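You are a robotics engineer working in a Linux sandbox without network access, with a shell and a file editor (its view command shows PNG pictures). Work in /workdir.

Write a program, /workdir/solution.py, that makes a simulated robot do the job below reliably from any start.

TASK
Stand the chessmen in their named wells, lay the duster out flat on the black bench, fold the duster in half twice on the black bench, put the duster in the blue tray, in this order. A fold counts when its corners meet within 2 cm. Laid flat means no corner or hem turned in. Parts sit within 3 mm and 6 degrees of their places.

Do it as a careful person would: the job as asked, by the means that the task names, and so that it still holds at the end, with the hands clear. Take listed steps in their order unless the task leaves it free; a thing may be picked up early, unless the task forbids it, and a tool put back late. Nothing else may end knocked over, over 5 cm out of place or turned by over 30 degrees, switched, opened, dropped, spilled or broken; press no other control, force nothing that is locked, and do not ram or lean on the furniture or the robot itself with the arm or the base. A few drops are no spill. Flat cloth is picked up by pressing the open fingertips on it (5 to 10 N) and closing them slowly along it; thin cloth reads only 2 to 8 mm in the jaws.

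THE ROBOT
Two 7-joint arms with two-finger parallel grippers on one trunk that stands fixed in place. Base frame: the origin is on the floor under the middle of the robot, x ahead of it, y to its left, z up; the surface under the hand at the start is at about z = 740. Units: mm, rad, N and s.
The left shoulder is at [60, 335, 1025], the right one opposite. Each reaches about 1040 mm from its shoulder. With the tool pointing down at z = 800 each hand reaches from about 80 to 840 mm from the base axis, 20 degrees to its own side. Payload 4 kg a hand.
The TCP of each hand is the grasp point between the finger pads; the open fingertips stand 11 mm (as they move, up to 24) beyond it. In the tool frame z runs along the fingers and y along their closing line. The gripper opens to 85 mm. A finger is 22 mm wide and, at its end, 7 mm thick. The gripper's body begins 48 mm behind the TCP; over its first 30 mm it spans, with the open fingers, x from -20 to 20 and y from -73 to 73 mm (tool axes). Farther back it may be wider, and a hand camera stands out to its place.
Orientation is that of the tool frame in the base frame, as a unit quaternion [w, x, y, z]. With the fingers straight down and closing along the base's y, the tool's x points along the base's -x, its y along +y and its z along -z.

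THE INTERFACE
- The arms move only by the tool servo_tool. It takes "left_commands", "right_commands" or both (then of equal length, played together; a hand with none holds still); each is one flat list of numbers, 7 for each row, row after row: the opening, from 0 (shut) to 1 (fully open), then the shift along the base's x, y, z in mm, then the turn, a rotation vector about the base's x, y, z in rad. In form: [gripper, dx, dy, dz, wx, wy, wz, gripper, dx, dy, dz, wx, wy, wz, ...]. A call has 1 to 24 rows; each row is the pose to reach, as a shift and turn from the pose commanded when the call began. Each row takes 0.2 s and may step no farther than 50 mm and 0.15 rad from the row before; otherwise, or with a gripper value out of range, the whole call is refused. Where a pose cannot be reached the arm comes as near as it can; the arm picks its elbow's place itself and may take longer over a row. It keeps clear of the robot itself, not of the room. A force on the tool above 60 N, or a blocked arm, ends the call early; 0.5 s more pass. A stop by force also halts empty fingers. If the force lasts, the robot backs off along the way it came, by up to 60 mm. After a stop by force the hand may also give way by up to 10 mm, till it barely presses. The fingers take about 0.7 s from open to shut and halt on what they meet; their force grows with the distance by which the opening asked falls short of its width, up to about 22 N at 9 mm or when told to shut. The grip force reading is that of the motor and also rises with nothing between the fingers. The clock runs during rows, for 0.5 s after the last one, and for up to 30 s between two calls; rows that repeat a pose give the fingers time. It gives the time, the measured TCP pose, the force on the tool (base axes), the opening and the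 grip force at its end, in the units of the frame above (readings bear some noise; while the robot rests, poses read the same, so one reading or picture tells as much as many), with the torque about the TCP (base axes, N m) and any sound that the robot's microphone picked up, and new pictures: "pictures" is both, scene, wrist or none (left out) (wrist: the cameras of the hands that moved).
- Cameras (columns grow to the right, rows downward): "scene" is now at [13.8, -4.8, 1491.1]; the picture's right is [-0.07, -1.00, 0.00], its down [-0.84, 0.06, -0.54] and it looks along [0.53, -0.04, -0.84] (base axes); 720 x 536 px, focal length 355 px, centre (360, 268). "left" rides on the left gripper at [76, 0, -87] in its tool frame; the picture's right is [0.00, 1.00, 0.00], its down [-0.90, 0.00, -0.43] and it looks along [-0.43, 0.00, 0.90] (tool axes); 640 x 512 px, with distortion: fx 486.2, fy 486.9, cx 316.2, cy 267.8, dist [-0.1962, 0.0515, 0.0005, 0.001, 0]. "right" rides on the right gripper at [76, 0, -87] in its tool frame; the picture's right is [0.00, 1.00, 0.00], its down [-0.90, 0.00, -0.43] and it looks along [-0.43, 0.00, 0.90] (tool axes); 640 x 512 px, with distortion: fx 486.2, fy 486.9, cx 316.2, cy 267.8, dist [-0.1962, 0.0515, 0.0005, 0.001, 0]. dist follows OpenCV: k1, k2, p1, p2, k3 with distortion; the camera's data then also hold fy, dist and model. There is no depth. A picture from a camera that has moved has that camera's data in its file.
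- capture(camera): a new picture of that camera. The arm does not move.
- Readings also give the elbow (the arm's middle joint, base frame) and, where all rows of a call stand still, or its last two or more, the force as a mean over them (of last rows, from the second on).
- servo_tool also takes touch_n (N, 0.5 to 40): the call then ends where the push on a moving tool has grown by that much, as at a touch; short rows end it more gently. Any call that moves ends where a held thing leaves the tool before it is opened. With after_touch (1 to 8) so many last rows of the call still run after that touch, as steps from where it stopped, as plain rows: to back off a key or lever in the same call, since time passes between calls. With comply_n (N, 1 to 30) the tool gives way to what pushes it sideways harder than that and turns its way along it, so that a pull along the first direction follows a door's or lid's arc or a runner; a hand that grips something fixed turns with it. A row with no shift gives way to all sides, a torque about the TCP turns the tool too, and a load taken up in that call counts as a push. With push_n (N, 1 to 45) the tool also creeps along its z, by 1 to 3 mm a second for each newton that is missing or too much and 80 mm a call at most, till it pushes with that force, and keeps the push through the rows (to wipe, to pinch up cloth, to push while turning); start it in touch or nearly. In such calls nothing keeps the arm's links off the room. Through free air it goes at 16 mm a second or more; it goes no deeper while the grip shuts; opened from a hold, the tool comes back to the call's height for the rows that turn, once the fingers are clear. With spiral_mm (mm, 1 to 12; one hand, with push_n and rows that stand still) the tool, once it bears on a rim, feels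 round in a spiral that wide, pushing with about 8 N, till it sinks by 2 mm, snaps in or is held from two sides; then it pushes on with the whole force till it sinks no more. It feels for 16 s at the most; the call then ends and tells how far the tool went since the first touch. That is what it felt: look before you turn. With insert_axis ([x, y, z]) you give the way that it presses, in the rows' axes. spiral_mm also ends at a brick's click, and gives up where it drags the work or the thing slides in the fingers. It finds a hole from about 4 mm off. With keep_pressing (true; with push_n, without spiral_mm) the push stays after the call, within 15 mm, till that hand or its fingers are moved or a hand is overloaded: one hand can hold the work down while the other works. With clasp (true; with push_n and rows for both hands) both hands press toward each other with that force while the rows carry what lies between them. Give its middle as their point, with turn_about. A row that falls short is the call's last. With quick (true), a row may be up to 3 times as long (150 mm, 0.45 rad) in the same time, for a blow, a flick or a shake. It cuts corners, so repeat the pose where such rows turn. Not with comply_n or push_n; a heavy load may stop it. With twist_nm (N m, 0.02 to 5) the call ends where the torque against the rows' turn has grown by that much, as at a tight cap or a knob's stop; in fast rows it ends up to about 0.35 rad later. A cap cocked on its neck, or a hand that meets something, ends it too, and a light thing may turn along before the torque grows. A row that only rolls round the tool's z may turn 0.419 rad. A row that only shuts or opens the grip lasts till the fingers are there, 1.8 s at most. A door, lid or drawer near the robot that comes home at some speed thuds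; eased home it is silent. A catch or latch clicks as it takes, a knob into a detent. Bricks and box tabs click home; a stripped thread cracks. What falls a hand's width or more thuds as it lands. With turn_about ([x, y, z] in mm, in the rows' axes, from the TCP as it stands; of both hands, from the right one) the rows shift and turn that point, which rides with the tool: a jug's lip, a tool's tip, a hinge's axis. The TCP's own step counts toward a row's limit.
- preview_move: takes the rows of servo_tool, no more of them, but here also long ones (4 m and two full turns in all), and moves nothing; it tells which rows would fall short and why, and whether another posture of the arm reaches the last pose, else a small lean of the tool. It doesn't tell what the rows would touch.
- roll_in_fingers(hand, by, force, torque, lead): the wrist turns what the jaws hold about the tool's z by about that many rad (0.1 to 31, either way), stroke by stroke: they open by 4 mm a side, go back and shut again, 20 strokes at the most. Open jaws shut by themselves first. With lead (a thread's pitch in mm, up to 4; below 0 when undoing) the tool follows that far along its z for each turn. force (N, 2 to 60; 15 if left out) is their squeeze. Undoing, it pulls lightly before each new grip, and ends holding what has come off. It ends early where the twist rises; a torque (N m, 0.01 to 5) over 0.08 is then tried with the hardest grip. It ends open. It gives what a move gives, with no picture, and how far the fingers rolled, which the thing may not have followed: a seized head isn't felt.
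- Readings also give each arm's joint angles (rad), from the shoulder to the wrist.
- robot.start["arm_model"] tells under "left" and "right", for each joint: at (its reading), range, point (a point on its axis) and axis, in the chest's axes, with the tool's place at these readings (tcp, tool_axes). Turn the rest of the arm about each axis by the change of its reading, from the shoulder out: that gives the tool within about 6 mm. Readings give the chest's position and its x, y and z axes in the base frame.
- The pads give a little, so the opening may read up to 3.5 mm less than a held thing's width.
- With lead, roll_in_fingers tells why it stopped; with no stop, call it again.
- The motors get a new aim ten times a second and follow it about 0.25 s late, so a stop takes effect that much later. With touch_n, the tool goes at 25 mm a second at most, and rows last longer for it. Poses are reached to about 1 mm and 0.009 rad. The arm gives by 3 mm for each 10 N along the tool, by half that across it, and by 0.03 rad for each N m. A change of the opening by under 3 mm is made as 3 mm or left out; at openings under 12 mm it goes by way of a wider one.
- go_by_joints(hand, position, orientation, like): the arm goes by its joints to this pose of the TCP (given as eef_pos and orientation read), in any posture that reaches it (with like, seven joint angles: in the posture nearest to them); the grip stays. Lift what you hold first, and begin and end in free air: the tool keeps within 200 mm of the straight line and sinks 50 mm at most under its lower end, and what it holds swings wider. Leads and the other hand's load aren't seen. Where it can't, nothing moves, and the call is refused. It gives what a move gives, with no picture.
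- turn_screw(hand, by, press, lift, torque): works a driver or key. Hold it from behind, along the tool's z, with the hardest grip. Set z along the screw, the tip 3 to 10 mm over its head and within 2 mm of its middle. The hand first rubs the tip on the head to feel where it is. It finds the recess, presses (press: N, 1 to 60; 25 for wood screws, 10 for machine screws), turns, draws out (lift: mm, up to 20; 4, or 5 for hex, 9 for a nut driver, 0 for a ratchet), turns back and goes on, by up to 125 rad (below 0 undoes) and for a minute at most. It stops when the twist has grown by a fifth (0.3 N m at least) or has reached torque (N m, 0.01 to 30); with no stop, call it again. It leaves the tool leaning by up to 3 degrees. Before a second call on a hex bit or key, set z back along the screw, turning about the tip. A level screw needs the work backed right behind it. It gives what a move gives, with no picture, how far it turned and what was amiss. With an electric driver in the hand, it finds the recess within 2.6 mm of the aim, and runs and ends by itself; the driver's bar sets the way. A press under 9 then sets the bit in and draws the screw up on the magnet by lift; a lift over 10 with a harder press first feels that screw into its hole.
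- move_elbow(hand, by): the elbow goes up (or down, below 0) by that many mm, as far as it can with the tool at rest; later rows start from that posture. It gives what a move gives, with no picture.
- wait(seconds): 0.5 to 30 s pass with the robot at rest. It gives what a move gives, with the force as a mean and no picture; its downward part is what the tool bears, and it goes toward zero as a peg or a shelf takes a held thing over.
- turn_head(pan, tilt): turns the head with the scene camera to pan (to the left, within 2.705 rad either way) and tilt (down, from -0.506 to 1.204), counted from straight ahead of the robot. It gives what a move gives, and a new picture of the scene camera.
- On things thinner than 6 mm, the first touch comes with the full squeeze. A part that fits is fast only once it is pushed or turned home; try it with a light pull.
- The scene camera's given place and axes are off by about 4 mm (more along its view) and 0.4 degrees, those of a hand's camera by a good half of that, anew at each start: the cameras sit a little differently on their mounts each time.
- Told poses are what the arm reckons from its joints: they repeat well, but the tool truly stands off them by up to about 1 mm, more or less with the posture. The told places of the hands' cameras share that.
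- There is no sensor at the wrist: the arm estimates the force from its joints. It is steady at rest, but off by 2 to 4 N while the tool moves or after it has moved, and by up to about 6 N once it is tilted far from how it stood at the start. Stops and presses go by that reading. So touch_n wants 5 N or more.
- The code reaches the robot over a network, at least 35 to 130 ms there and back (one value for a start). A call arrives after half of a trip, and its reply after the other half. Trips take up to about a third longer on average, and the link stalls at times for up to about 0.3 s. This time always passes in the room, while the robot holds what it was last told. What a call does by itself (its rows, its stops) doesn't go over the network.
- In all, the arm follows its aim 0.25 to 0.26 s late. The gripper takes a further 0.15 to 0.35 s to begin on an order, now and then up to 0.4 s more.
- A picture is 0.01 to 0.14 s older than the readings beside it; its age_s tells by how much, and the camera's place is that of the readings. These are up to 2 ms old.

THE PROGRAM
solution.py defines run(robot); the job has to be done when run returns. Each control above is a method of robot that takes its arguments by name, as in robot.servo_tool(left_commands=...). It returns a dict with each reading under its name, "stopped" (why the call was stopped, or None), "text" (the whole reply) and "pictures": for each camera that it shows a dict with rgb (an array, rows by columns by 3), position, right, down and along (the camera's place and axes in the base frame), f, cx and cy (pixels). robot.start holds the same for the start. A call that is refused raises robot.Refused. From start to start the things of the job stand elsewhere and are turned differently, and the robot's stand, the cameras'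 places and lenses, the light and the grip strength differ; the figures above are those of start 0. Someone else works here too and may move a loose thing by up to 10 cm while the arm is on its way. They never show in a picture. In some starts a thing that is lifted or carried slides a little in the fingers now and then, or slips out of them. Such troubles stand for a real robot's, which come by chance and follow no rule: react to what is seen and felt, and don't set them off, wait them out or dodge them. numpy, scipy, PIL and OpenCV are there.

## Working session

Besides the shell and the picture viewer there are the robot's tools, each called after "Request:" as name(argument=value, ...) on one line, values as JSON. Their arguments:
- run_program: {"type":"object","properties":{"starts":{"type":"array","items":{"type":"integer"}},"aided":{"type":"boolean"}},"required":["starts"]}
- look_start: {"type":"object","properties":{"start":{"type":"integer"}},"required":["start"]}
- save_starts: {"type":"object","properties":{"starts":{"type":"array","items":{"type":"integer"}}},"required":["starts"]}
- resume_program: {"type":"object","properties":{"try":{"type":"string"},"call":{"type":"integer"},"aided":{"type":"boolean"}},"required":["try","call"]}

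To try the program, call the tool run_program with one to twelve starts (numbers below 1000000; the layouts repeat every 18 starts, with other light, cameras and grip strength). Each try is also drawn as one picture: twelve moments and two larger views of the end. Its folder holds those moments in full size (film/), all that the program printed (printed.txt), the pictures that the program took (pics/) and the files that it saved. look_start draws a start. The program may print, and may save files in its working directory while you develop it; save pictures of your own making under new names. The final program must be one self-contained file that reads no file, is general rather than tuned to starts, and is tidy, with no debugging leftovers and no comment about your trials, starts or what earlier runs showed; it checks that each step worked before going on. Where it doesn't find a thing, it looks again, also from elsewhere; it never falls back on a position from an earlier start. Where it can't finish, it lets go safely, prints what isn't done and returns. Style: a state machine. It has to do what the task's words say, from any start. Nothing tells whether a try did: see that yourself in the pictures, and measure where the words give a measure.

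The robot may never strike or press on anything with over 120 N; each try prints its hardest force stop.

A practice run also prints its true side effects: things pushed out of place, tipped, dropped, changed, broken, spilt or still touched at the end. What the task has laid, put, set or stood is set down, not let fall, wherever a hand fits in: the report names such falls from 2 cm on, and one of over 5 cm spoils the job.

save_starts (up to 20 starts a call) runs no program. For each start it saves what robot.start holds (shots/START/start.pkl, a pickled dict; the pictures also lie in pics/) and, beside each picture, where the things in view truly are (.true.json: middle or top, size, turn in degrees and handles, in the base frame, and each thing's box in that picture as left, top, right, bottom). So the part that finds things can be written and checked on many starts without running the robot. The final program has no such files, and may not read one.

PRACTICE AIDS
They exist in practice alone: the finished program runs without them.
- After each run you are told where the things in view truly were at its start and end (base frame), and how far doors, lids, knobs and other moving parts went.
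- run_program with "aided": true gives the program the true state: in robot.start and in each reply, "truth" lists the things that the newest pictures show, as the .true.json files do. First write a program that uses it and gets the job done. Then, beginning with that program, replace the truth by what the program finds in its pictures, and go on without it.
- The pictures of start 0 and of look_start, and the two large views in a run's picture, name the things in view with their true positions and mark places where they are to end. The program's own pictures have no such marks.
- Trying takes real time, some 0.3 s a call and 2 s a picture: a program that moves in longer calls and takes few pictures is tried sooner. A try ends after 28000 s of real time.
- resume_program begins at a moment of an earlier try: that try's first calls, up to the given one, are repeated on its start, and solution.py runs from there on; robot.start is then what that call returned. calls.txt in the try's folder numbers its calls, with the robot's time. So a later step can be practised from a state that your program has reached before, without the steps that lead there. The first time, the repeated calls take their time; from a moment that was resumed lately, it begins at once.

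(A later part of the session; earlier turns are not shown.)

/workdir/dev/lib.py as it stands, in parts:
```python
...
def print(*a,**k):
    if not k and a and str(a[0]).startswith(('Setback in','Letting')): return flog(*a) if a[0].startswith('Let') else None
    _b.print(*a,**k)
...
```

```bash
cd /workdir; cat src/k_chessjob.py
```

```text
# ---------------------------------------------------------------- standing the chessmen

PAD_HALF_LENGTH = 19.0
LEANS = np.radians([0, 10, -10, 20, -20, 30, -30])
FALLEN_GRASPS = [*itertools.product((0, np.pi), np.radians([0, 20, -20, 35, -35, 42, -42, -48, -55])),
                 *itertools.product((np.pi / 2, -np.pi / 2), np.radians([0, 15, -15]))]
FOOT, ABOVE_WELL = (-1.0, 20.0), (7.5, 100.0)


def standing_grasp(man, offset, lean):
    """The hand's pose, and the width in it, for holding a standing chessman by its head.

    `offset` is the hand's turn from the chessman's facing.
    """
    frame = tool_frame(man.facing + offset, lean)
    pad_middle = man.place([0, 0, man.kind.grip_height])
    return pad_middle - (fingertip_reach(man.kind.width) - PAD_HALF_LENGTH) * frame[:, 2], frame, man.kind.width


def can_right(man, frame, margin=0.0):
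    """Whether a hand in this frame stays off the bench when it stands the chessman up."""
    along, _, toward_foot = -man.frame[:, 2] @ frame
    return toward_foot > (0.55 if along > 0 else 0.38) + margin


def fallen_grasp(man, offset, lean):
    """The hand's pose, and the width in it, for holding a fallen chessman.

    `offset` is the hand's turn from the way to the foot. The pads' lowest corner goes just past the
    chessman's axis: under its head if the hand can stand it up, else at its waist.
    """
    frame, kind = tool_frame(bearing(-man.frame[:, 2]) + offset, lean), man.kind
    corner = man.place([0, 0, kind.grip_height - 8 if can_right(man, frame, 0.12) else kind.height / 2])
    offsets = man.place(kind.points) - corner
    across = offsets[np.abs(offsets @ np.cross(UP, frame[:, 1])) < 17] @ frame[:, 1]
    corner += (across.max() + across.min()) / 2 * frame[:, 1]
    corner[2] = max(corner[2] - 11, STAND_TOP + 3 if corner[2] > STAND_TOP + 2 else BENCH_Z + 1.5)
    return corner - 11 * np.sign(lean) * frame[:, 0] - fingertip_reach(np.ptp(across)) * frame[:, 2], frame, np.ptp(across)


def grasp_pose(man, offset, lean):
    return (standing_grasp if man.upright else fallen_grasp)(man, offset, lean)


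class Chess(Workplace):
    """States that stand the chessmen in their wells. The left hand does this work."""

    def __init__(self, robot):
        super().__init__(robot)
        self.man = self.grasp = None    # the chessman to take next, and how
        self.well = self.facing = None  # where it goes, and how it is turned there
        self.held = None                # the chessman in the fingers, in the tool frame

    def survey(self):
        return self.look_closer(self.survey_bench())

    def look_closer(self, stand_seen):
        if not stand_seen and not self.labels:
            raise Setback('the stand is not to be seen')
        return self.inspect if self.labels else self.calibrate

    def find_stand(self, view, hidden):
        """Fits the stand to a hand camera's view, where it was or else nearby; tells whether it could."""
        seen = PlateView(Stand, view, hidden)
        stand = seen.fit(self.stand, (4, 2, 1.5))
        if stand.support < 0.75:
            guess, _ = search_stand(view, ~seen.clear, self.stand.centre - 130, self.stand.centre + 130)
            stand = max(stand, seen.locate(guess), key=lambda plate: plate.support)
        flog('  stand',stand.pose[:2],np.degrees(stand.yaw),stand.support) #DBG
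        if stand.support > 0.6:
            self.stand = stand
        return stand.support > 0.6

    def calibrate(self):
        """Measures the stand and the hand camera's mounting from all round, and reads the labels."""
        arm, stand, views = self.left, self.stand, []
        arm.set_grip(FULL_OPENING)
        base = bearing(stand.centre - arm.shoulder[:2]) + 0.1 * self.whim()
        for roll, distance in ((0.8, 270), (2.35, 240), (3.9, 270), (5.45, 240)):
            yaws = base + roll + np.array([0, 0.3, -0.3, 0.6, -0.6])
            poses = self.look_poses(arm, stand.place((0, 0)), distance, 0.36, yaws)
            if not poses:
                continue
            self.travel(arm, *poses[0][1:])
            view = self.body.look('left')
            seen = PlateView(Stand, view, fingers_in(view, arm))
            guess, _ = search_stand(view, ~seen.clear, stand.centre - 120, stand.centre + 120)
            found = seen.locate(guess, free_height=3)
            flog('calib view',found.pose[:2],np.degrees(found.yaw),found.support) #DBG
            if found.support > 0.6:
                if np.linalg.norm(found.centre - stand.centre) > 14:
                    views = []
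                self.stand = stand = found
                views.append(seen)
        if len(views) < 3:
            raise Setback('the stand could not be measured')
        error, stand, gap = calibrate_camera(views, stand)
        labels, match = read_labels(views, stand)
        flog('calib',np.round(error[:3],2).tolist(),np.degrees(error[3:]).round(2).tolist(),stand.pose[:2],np.degrees(stand.yaw),'gap',gap,labels,match) #DBG
        if gap > 0.8 or match < 0.15:
            raise Setback('the stand could not be read')
        self.body.mount_errors['left'], self.stand, self.labels = error, stand, labels
        return self.identify

    def inspect(self):
        """Looks down on the stand to see which wells have their chessmen. Ends the work if all have."""
        sight = self.look_down(self.left, self.stand.place((0, 0)), 330)
        if not sight or not self.find_stand(*sight):
            raise Setback('the stand could not be measured')
        red = RedView(*sight)
        self.seated = {well for well in range(len(WELLS)) if self.stands_in(well, red)}
        self.loose = [man for man in self.loose if self.well_under(man) not in self.seated]
        self.note_red(*sight)
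        return self.identify if len(self.seated) < len(WELLS) else None

    def well_under(self, man):
        """The well that a chessman stands in, if it is one with its name."""
        gaps = np.linalg.norm((self.stand.place(WELLS, WELL_FLOOR) - man.position) / [2.5, 2.5, 4], axis=1)
        well = int(gaps.argmin())
        return well if gaps[well] < 1 and man.frame[2, 2] > 0.995 and self.labels[well] == man.kind.name else None

    def stands_in(self, well, red):
        man = self.seated_man(well)
        seen = min((fit_man(man.moved(0, angle * UP), [red], SLIDING, heights=ABOVE_WELL)
                    for angle in (0, np.pi)[:1 + man.kind.flat]), key=lambda fit: fit.misfit)
        flog('  in well',well,seen.position-man.position,seen.misfit,'t',self.body.readings['t'],'rt',_time.time()-_T0) #DBG
        return seen.misfit < 0.55 and self.well_under(seen) == well

    def red_view(self, but=None):
        """What the hand sees of red things; with a chessman as `but`, the others count as hiding it."""
        view = self.body.look('left')
        hidden = fingers_in(view, self.left) | yellow_mask(view)
        return RedView(view, hidden | self.known_red(view, 1, but) if but else hidden)

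    def identify(self):
        """Looks at the red things from the side, to tell which chessmen they are and how they stand."""
        known, tried = len(self.men), []
        while untried := [spot for spot in self.spots if all(spot is not other for other in tried)]:
            tried.append(min(untried, key=lambda spot: np.linalg.norm(spot - self.left.position[:2])))
            self.look_round(tried[-1])
        if len(self.men) >= len(WELLS):
            self.spots = []
        elif len(self.men) > known:
            return self.survey
        elif self.failures < 3:
            raise Setback('not all the chessmen are found')
        return self.choose

    def look_round(self, spot):
        """Looks at a red thing from one side after another, till it is recognised."""
        arm, views, yaws = self.left, [], []
        arm.grip = FULL_OPENING
        others = np.reshape([man.middle[:2] for man in self.men] + [s for s in self.spots if s is not spot], (-1, 2))

        def cost(pose):
            offsets = (others - spot) @ turn_z(pose[0])[:2, :2]
            crowding = np.sum((np.abs(offsets[:, 0]) < 115) * np.maximum(42 - np.abs(offsets[:, 1]), 0))
            repeating = sum(60 * max(1.3 - abs(wrap(pose[0] - yaw)), 0) for yaw in yaws)
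            return crowding + repeating + 3 * self.effort(arm, *pose[1:]) + 5 * self.whim()

        poses = self.look_poses(arm, at_height(spot, BENCH_Z + 30), 260, 0.8, np.arange(24) * np.pi / 12)
        while poses and len(views) < 5 and any(other is spot for other in self.spots):
            yaw, position, frame = min(poses, key=cost)
            self.travel(arm, position, frame)
            yaws.append(yaw)
            views.append(self.red_view())
            self.recognise_standing(views[-1])
            if len(views) > 2 and any(other is spot for other in self.spots):
                self.recognise_together(views, spot)

    def add_man(self, man):
        self.loose = [other for other in self.loose if np.linalg.norm(other.middle - man.middle) > 20]
        self.spots = [spot for spot in self.spots if np.linalg.norm(spot - man.middle[:2]) > 35]
        if (well := self.well_under(man)) is None:
            self.loose.append(man)
        else:
            self.seated.add(well)

    def recognise_standing(self, red):
        """Adds the chessmen that this view shows standing free."""
        view, known = red.view, self.known_red(red.view, 3)
        for pixels in blobs(red.mask, 300):
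            rows = pixels[:, 1], pixels[:, 0]
            offset = view.on_plane(pixels.mean(0), BENCH_Z + 25) - view.position
            if (known[rows].mean() > 0.3 or red.clear[rows].mean() < 0.97 or np.linalg.norm(offset) > 380
                    or np.hypot(*offset[:2]) < -0.7 * offset[2]):
                continue
            places = view.on_plane(pixels, BENCH_Z + 4)[:, :2]
            ranges = np.linalg.norm(places - view.position[:2], axis=1)
            man = beyond_doubt(standing_men([red], at_height(places[ranges < ranges.min() + 26].mean(0), BENCH_Z)))
            if man and grow(silhouette(view, man.parts), 3)[rows].mean() > 0.97:
                self.add_man(man)

    def recognise_together(self, views, spot):
        """Adds the chessmen near a spot that several views show, in whatever pose; drops an empty spot."""
        views = [RedView(red.view, ~grow(red.clear, 3) | self.known_red(red.view, 1)) for red in views]
        lumps = [lump for lump in red_lumps(views, spot)
                 if all(np.linalg.norm(lump[0] - man.middle) > 20 for man in self.men)]
        flog('  lumps',spot,[(np.round(a).tolist(),np.round(b,2).tolist()) for a,b in lumps]) #DBG
        for middle, axis in lumps:
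            floor = STAND_TOP if self.stand.distance(middle) < 0 else BENCH_Z
            man = (middle[2] > floor + 17 and beyond_doubt(standing_men(views, at_height(middle, floor)))
                   or beyond_doubt(fallen_men(views, middle, axis)))
            if man:
                self.add_man(man)
        if not lumps:
            self.spots = [other for other in self.spots if other is not spot]

    def free_wells(self, man):
        return [well for well, name in enumerate(self.labels) if name == man.kind.name and well not in self.seated]

    def choose(self):
        """Picks the next chessman, its well and the way to hold it: fallen ones first, then as the leaflet shows."""
        if len(self.seated) == len(WELLS):
            return self.inspect
        fallen = [man for man in self.loose if not man.upright]
        groups = [[(*self.plan_righting(man), None, man, None) for man in fallen], self.ways_to_make_room(fallen)]
        groups += [((*self.plan_transfer(man, well), man, well) for man in men for well in self.free_wells(man))
                   for men in ([man for man in self.loose if man.upright and man.kind is kind] for kind in KINDS.values())]
        for options in groups:
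            cost, *plan = min(options, key=lambda option: option[0], default=(np.inf,))
            if cost < np.inf:
                self.grasp, self.facing, self.man, self.well = plan
                flog('choose',self.man.kind.name,self.man.position,np.round(self.man.frame[:,2],2).tolist(),'well',self.well,np.degrees(np.array(self.grasp)),self.facing and np.degrees(self.facing),cost,'t',self.body.readings['t']) #DBG
                return self.take
        raise Setback('no chessman that is still wanted can be taken')

    def ways_to_make_room(self, fallen):
        """Plans for putting aside a chessman that keeps the hand from a fallen one."""
        for man, other in itertools.product(self.men, fallen):
            distance = np.linalg.norm((man.middle - other.middle)[:2])
            if man.upright and distance < 75 and self.plan_righting(other, alone=True)[0] < np.inf:
                costs = self.standing_costs(man, 0, 14, self.obstacles(but=man))
                offset = min(costs, key=costs.get)
                yield costs[offset] + distance, (offset, 0), None, man, None

    def pose_cost(self, position, frame, width, play, points):
        """Low for a hand pose with room around it and in easy reach, also from above."""
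        wrist = np.concatenate(hand_corners(position, frame, WRIST_BOXES))
        if (width + play > FULL_OPENING or wrist[:, 2].min() < BENCH_Z + 10
                or not all(self.left.can_reach(position + rise * UP, frame) for rise in (0, 110))):
            return np.inf
        gap, roll = hand_clearance(position, frame, width + play, points), self.left.posture(position, frame)[2]
        return np.inf if gap < 2.5 else 40 / min(gap, 16) + 2 * max(abs(roll - np.pi) - 2.2, 0) + self.whim() / 2

    def standing_costs(self, man, lean, play, points):
        """The cost of each turn of the hand in which it can hold a standing chessman."""
        offsets = np.arange(0, 2 * np.pi, np.pi if man.kind.flat else np.pi / 12)
        return {offset: self.pose_cost(*standing_grasp(man, offset, lean), play, points) for offset in offsets}

    def plan_righting(self, man, alone=False):
        """The cost of the best grasp of a fallen chessman, or of one that lay `alone` there, and that grasp."""
        points, options = np.zeros((0, 3)) if alone else self.obstacles(but=man), []
        for offset, lean in FALLEN_GRASPS:
            position, frame, width = fallen_grasp(man, offset, lean)
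            detour = 0 if can_right(man, frame, 0.12) else 20 + width / 4
            options.append((self.pose_cost(position, frame, width, 14, points) + detour + abs(lean), (offset, lean)))
        return min(options)

    def plan_transfer(self, man, well):
        """The cost of the best grasp, that grasp, and the facing in the well (None if it must be put aside first)."""
        kind, points, best = man.kind, self.obstacles(but=man), (np.inf, None, None)
        for lean in LEANS:
            if best[0] < 5 + 12 * abs(lean):
                break
            takes = self.standing_costs(man, lean, 14, points)
            puts = self.standing_costs(self.seated_man(well), lean, 9, points)
            for (a, take), (b, put) in itertools.product(takes.items(), puts.items()):
                cost = take + put + 12 * abs(lean) + 0.3 * abs(wrap(man.facing + a - self.stand.yaw - b))
                if cost < best[0] and (not kind.facets or abs(wrap(a - b, 2 * np.pi / kind.facets)) < 0.01):
                    best = (cost, (a, lean), b - a)
            if min(takes.values()) + min(puts.values()) + 60 < best[0]:
                best = (min(takes.values()) + min(puts.values()) + 60, (min(takes, key=takes.get), lean), None)
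        return best

    def take(self):
        """Closes in on the chessman with a look at each stage, grips it and lifts it."""
        arm, man, kind = self.left, self.man, self.man.kind
        near = kind.height - kind.grip_height + PAD_HALF_LENGTH + 12 if man.upright else 40
        position, frame, width = grasp_pose(man, *self.grasp)
        arm.grip = FULL_OPENING
        self.travel(arm, position + 110 * UP, frame)
        if self.check_place(man, not man.seen_from_above) > 0.25:
            return self.choose
        position, frame, _ = grasp_pose(man, *self.grasp)
        arm.move((position + near * UP, frame), grip=width + 14)
        self.check_place(man)
        position, frame, _ = grasp_pose(man, *self.grasp)
        arm.move((position + near * UP, frame))
        if arm.shift(-near * UP, step=8, touch_n=9):
            raise Setback('the hand met something on the way down')
        arm.set_grip(width + 3)
        arm.set_grip(0)
        flog('  gripped',arm.opening,width) #DBG
        self.forget(man)
        if not (-4.5 if man.upright else -11) < arm.opening - width < 3.5:
            arm.set_grip(width + 14)
            raise Setback(f'the {kind.name.lower()} is not in the fingers')
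        if kind.flat and man.upright:
            man.frame = turn_z(swing_and_yaw(arm.frame)[1] - self.grasp[0])
        self.hold(man.moved(((arm.position - position) @ frame[:, 1]) * frame[:, 1], 0 * UP))
        if man.upright:
            self.check_hold(lifted=False)
        arm.shift(30 * UP, step=15)
        return self.put_aside if self.facing is None else self.carry

    def forget(self, man):
        self.loose = [other for other in self.loose if other is not man]
        self.seated.discard(self.well_under(man))

    def check_place(self, man, find_facing=False):
        """Corrects a chessman's pose by a view from above, or finds that it is gone. Tells by how much it is turned."""
        red = self.red_view(but=man)
        heights = ABOVE_WELL if man.upright and abs(man.position[2] - WELL_FLOOR) < 4 else (-1, 100)
        if man.upright and find_facing:
            seen = min((fit_standing(man.moved(0, angle * UP), [red], heights) for angle in (0, np.pi)[:1 + man.kind.flat]),
                       key=lambda fit: fit.misfit)
        else:
            seen = fit_man(man, [red], SLIDING if man.upright else SPINNING, heights=heights)
        flog('  hover',seen.position,np.degrees(seen.facing),seen.misfit) #DBG
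        if seen.misfit > 0.8 or np.linalg.norm(seen.middle - man.middle) > (5 if man.seen_from_above else 12):
            self.forget(man)
            self.spots.append(man.middle[:2])
            raise Setback(f'the {man.kind.name.lower()} is not where it was')
        turned_by = np.linalg.norm(rotvec_of(seen.frame @ man.frame.T))
        man.position, man.frame, man.seen_from_above = seen.position, seen.frame, True
        return turned_by

    def hold(self, man):
        arm = self.left
        self.held = Man(man.kind, (man.position - arm.position) @ arm.frame, arm.frame.T @ man.frame)

    def in_hand(self):
        arm, held = self.left, self.held
        return Man(held.kind, arm.position + arm.frame @ held.position, arm.frame @ held.frame)

    def check_hold(self, lifted=True):
        """Measures by its foot how the chessman sits in the fingers now, and returns that view."""
        arm, man = self.left, self.in_hand()
        red = self.red_view(but=man)
        ahead, across, down = ((*way, 0, 0, 0) for way in (*arm.frame.T[:2], -UP))
        seen, sunk = (fit_man(man, [red], [way, across], 4, 0.05, FOOT) for way in (ahead, down))
        hold_log(self,man,seen,sunk) #DBG
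        if lifted and man.position[2] - sunk.position[2] > 2.5 and sunk.misfit < seen.misfit + 0.1:
            seen = sunk
        if arm.opening < 4 or 0.6 < seen.misfit < np.inf or np.linalg.norm(seen.position - man.position) > 9:
            raise Setback(f'the {man.kind.name.lower()} has slipped')
        self.hold(seen)
        return red.view

    def holding_pose(self, foot, frame):
        """The hand's pose that brings the held chessman to this pose."""
        hand = frame @ self.held.frame.T
        return foot - hand @ self.held.position, hand

    def over_well(self, height):
        return self.holding_pose(self.stand.place(WELLS[self.well], height), turn_z(self.stand.yaw + self.facing))

    def carry(self):
        """Brings the chessman over its well, and makes sure by sight that the well is there."""
        for height in (45, 110, 45, 110, 45):
            before = self.stand.place(WELLS[self.well])
            self.travel(self.left, *self.over_well(STAND_TOP + height), self.held.envelope, step=35)
            view = self.check_hold()
            found = self.find_stand(view, fingers_in(view, self.left))
            if found and np.linalg.norm(self.stand.place(WELLS[self.well]) - before) < 5:
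                return self.seat
        raise Setback('the stand is not where it was')

    def seat(self):
        """Lines the chessman up just over its well, lowers it till it touches, and lets go if it is in."""
        arm, kind = self.left, self.held.kind
        for attempt in range(3):
            if self.pose_cost(*self.over_well(WELL_FLOOR), kind.width, 9, self.obstacles()) == np.inf:
                raise Setback(f'the {kind.name.lower()} sits badly in the fingers')
            for _ in range(3):
                position, frame = self.over_well(STAND_TOP + 5)
                arm.move((position, frame), step=20)
                self.check_hold()
                if np.linalg.norm(self.over_well(STAND_TOP + 5)[0] - position) < 2:
                    break
            miss = self.stand.place(WELLS[self.well]) - self.in_hand().position
            arm.shift(at_height(miss[:2] + (0, 1.5, -1.5)[attempt] * unit(arm.frame[:2, 0]), 0))
            arm.shift((WELL_FLOOR - 4 - self.in_hand().position[2]) * UP, step=3, touch_n=7)
            flog('  down',miss,self.in_hand().position-self.stand.place(WELLS[self.well],WELL_FLOOR),arm.opening,self.body.readings['stopped']) #DBG
            if arm.opening < 4:
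                raise Setback(f'the {kind.name.lower()} slipped from the fingers')
            if self.in_hand().position[2] < WELL_FLOOR + 4:
                return self.release
            arm.shift(45 * UP, step=15)
            view = self.check_hold()
            self.find_stand(view, fingers_in(view, arm))
        raise Setback(f'the {kind.name.lower()} does not go into its well')

    def open_and_rise(self):
        arm, kind = self.left, self.held.kind
        arm.set_grip(arm.opening + 9)
        self.held = None
        arm.shift((kind.height - kind.grip_height + 70) * UP, step=20)

    def release(self):
        """Lets go of the chessman and looks whether it stands in its well."""
        man = self.seated_man(self.well)
        self.open_and_rise()
        if not self.stands_in(self.well, self.red_view(but=man)):
            raise Setback(f'the {man.kind.name.lower()} is not seen to stand in its well')
        self.seated.add(self.well)
        self.failures = 0
        return self.choose

    def free_poses(self):
        """Poses in which the hand can set the held chessman on the bench: upright if possible, else as it is."""
        man, points = self.in_hand(), self.obstacles()
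        places = Plan((self.front + 60, -150), (680, 560), 30.0).points.reshape(-1, 2)
        room = np.array([np.linalg.norm(points[:, :2] - place, axis=1).min() for place in places])
        order = np.argsort(np.linalg.norm(places - man.middle[:2], axis=1) + 6 * np.maximum(90 - room, 0))
        frame = man.frame
        if can_right(man, self.left.frame):
            frame = turn(unit(np.cross(frame[:, 2], UP)) * np.arccos(np.clip(frame[2, 2], -1, 1))) @ frame
        for place, angle in itertools.product(places[order[room[order] > 58]][:90], np.radians([0, 45, -45, 90, -90, 180])):
            goal = Man(man.kind, np.zeros(3), turn_z(angle) @ frame)
            goal.position = at_height(place - goal.middle[:2], BENCH_Z - np.concatenate(goal.parts)[:, 2].min())
            pose = self.holding_pose(goal.position, goal.frame)
            if self.pose_cost(*pose, self.left.opening, 14, points) < 6 and lowest_point(*pose, self.left.opening) > BENCH_Z - 2:
                yield goal

    def helps(self, man):
        """Whether a chessman in this pose could next be stood in its well, or at least be righted."""
        if man.upright:
            return any(self.plan_transfer(man, well)[0] < 25 for well in self.free_wells(man))
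        return self.plan_righting(man)[0] < 8

    def put_aside(self):
        """Sets the held chessman on a free place, from where it is easier to take."""
        arm, goals = self.left, list(itertools.islice(self.free_poses(), 120))
        if not goals:
            raise Setback(f'there is no place for the {self.held.kind.name.lower()}')
        goal = next(filter(self.helps, goals[:20 if goals[0].upright else 120]), goals[0])
        flog('  aside',goal.position,goal.frame[:,2],np.degrees(goal.facing)) #DBG
        self.travel(arm, *self.holding_pose(goal.position + 25 * UP, goal.frame), self.held.envelope, step=35)
        arm.shift(-33 * UP, step=4, touch_n=7)
        if arm.opening < 4:
            raise Setback(f'the {goal.kind.name.lower()} has slipped')
        self.open_and_rise()
        self.loose.append(goal)
        return self.choose
```

```bash
cd /workdir; cat dev/lint.py; cat > dev/dups.py <<'E'
import ast,glob,collections
src=''.join(open(f).read() for f in sorted(glob.glob('src/*.py'))); tree=ast.parse(src); names=collections.Counter(); meth=collections.defaultdict(list)
for n in tree.body:
    if isinstance(n,(ast.FunctionDef,ast.ClassDef)): names[n.name]+=1
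    if isinstance(n,ast.Assign):
        for t in n.targets:
            for x in ast.walk(t):
                if isinstance(x,ast.Name): names[x.id]+=1
    if isinstance(n,ast.ClassDef) and n.name in('Workplace','Chess','Handling','Cloth','Job'):
        for m in n.body:
            if isinstance(m,ast.FunctionDef) and m.name!='__init__': meth[m.name].append(n.name)
            if isinstance(m,ast.FunctionDef) and m.name=='__init__':
                for x in ast.walk(m):
                    if isinstance(x,ast.Attribute) and isinstance(x.ctx,ast.Store): meth[x.attr].append(n.name+'.attr')
print([k for k,v in names.items() if v>1],{k:v for k,v in meth.items() if len(v)>1})
import re
clean='\n'.join(l for l in src.splitlines() if '#DBG' not in l)
defs=[n.name for n in ast.walk(tree) if isinstance(n,(ast.FunctionDef,ast.ClassDef))]+list(names)
print('unused',sorted({d for d in defs if len(re.findall(r'\b'+d+r'\b',clean))<2 and not d.startswith('__')}))
E
python3 dev/dups.py; cat dev/ed.py; cat dev/t_fold.py | head -40; cat dev/t_plan2.py | head -40
```

```text
import ast,sys,builtins,re
src=open(sys.argv[1] if len(sys.argv)>1 else 'solution.py').read(); T=ast.parse(src)
defs=set(dir(builtins))
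for n in ast.walk(T):
    if isinstance(n,(ast.FunctionDef,ast.ClassDef)): defs.add(n.name)
    elif isinstance(n,ast.arg): defs.add(n.arg)
    elif isinstance(n,ast.Name) and isinstance(n.ctx,ast.Store): defs.add(n.id)
    elif isinstance(n,ast.alias): defs.add((n.asname or n.name).split('.')[0])
    elif isinstance(n,ast.ExceptHandler) and n.name: defs.add(n.name)
    elif isinstance(n,ast.Attribute) and isinstance(n.ctx,ast.Store): defs.add(n.attr)
used={n.id for n in ast.walk(T) if isinstance(n,ast.Name) and isinstance(n.ctx,ast.Load)}
attrs={n.attr for n in ast.walk(T) if isinstance(n,ast.Attribute) and isinstance(n.ctx,ast.Load)}
import numpy as np,cv2,scipy.ndimage as nd,itertools,contextlib
from scipy.spatial.transform import Rotation
known=set().union(*map(dir,(np,np.ndarray,np.linalg,cv2,nd,itertools,contextlib,Rotation,dict,list,str,np.random,np.random.Generator)))
print('undefined',sorted(used-defs)); print('attrs',sorted(attrs-defs-known))
top=[n.name for n in ast.walk(T) if isinstance(n,(ast.FunctionDef,ast.ClassDef))]+[t.id for n in T.body if isinstance(n,ast.Assign) for t in n.targets if isinstance(t,ast.Name)]
print('unused',[n for n in top if n not in used and n not in attrs and not n.startswith('__')])
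['LEANS'] {}
unused []
def sub(p,*pairs):
    s=open('/workdir/'+p).read()
    for a,b in pairs:
        assert s.count(a)>=1,(p,a)
        s=s.replace(a,b)
    open('/workdir/'+p,'w').write(s)
import sys; sys.path.insert(0,'dev')
from t_off import *
import types,io
class Done(Exception): pass
def rect(c,yaw,half):
    return Plate(*c,yaw).place(np.array([(-1,-1),(1,-1),(1,1),(-1,1)])*half,BENCH_Z)[:,:2]
rng=np.random.default_rng(int(sys.argv[1]))
for n in (list(map(int,sys.argv[2:])) or range(18)):
    job=offline(n); job.loose=[]; job.seated=set(range(8)); buf=io.StringIO(); lib._LOG[0]=buf
    job.front+=8; job.choose_lane(); t0=time.time()
    job.pick_up=lambda carry:None; job.hang_and_lay=lambda *a:None; job.take_both_layers=lambda *a:None; job.hover=lambda *a:None; job.pinch=lambda *a,**k:None; lib.Carry.follow_hands=lambda s:None
    c=job.lane.centre+rng.uniform(-20,20,2)*(1,.5); yaw=job.lane.yaw+rng.uniform(-.06,.06); half=np.array([146,146])
    try:
        for k,step in enumerate((job.first_fold,job.second_fold,job.square_up,job.put_in_tray)):
            C=rect(c,yaw,half); job.shape=types.SimpleNamespace(corners=lambda:C); step()
            c=job.expected; yaw=bearing(job.creases[-1]); half=np.array([73,146 if k==0 else 73])
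    except Setback as e: print('FAIL',k,end=' ')
    L=buf.getvalue().splitlines(); print(n,round(job.front),np.round(job.lane.centre),round(np.degrees(job.lane.yaw)),'|'.join(l[5:] for l in L if 'hang' in l),round(time.time()-t0),flush=True)
from t_plan import *
import lib
lib._LOG[0]=open('/dev/null','w')
ims=[]
for a in sys.argv[1:]:
    run,ks=a.split(':'); n=int(run.split('start')[1])%18; job=offline(n)
    for k in ks.split(','):
        views,hidden,c,t=load_scan(f'runs/{run}/scan{int(k):02d}.pkl'); s=job.shape=Shape(views,hidden,c); t0=time.time()
        im=draw_shape(s,views)[:440].copy(); p=Plan(s.centre-220,s.centre+220.5,1.); Q=lambda q:tuple(int(v) for v in np.array([440,440])-np.round(p.pixels(q)))
        for q,r,b in zip(s.outline,s.rim,s.bend): cv2.circle(im,Q(q),1,(255,0,255) if abs(b)>.3 else (0,0,255) if r<3.2 else (255,0,0),-1)
        try:
            carry,_,_=job.best_spread()
            for h in carry.holds:
                cl=left_of(h.pleat); cv2.line(im,Q(h.place-cl*h.opening/2),Q(h.place+cl*h.opening/2),(0,160,0) if h.arm.side>0 else (0,0,0),4)
        except Setback as e: job.note='none'
        cv2.putText(im,f'{n}/{k} {job.note} {time.time()-t0:.1f}s',(3,18),0,.7,(255,255,255),2); ims.append(cv2.resize(im,None,fx=.68,fy=.68,interpolation=cv2.INTER_AREA))
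sheet(ims,5)
```

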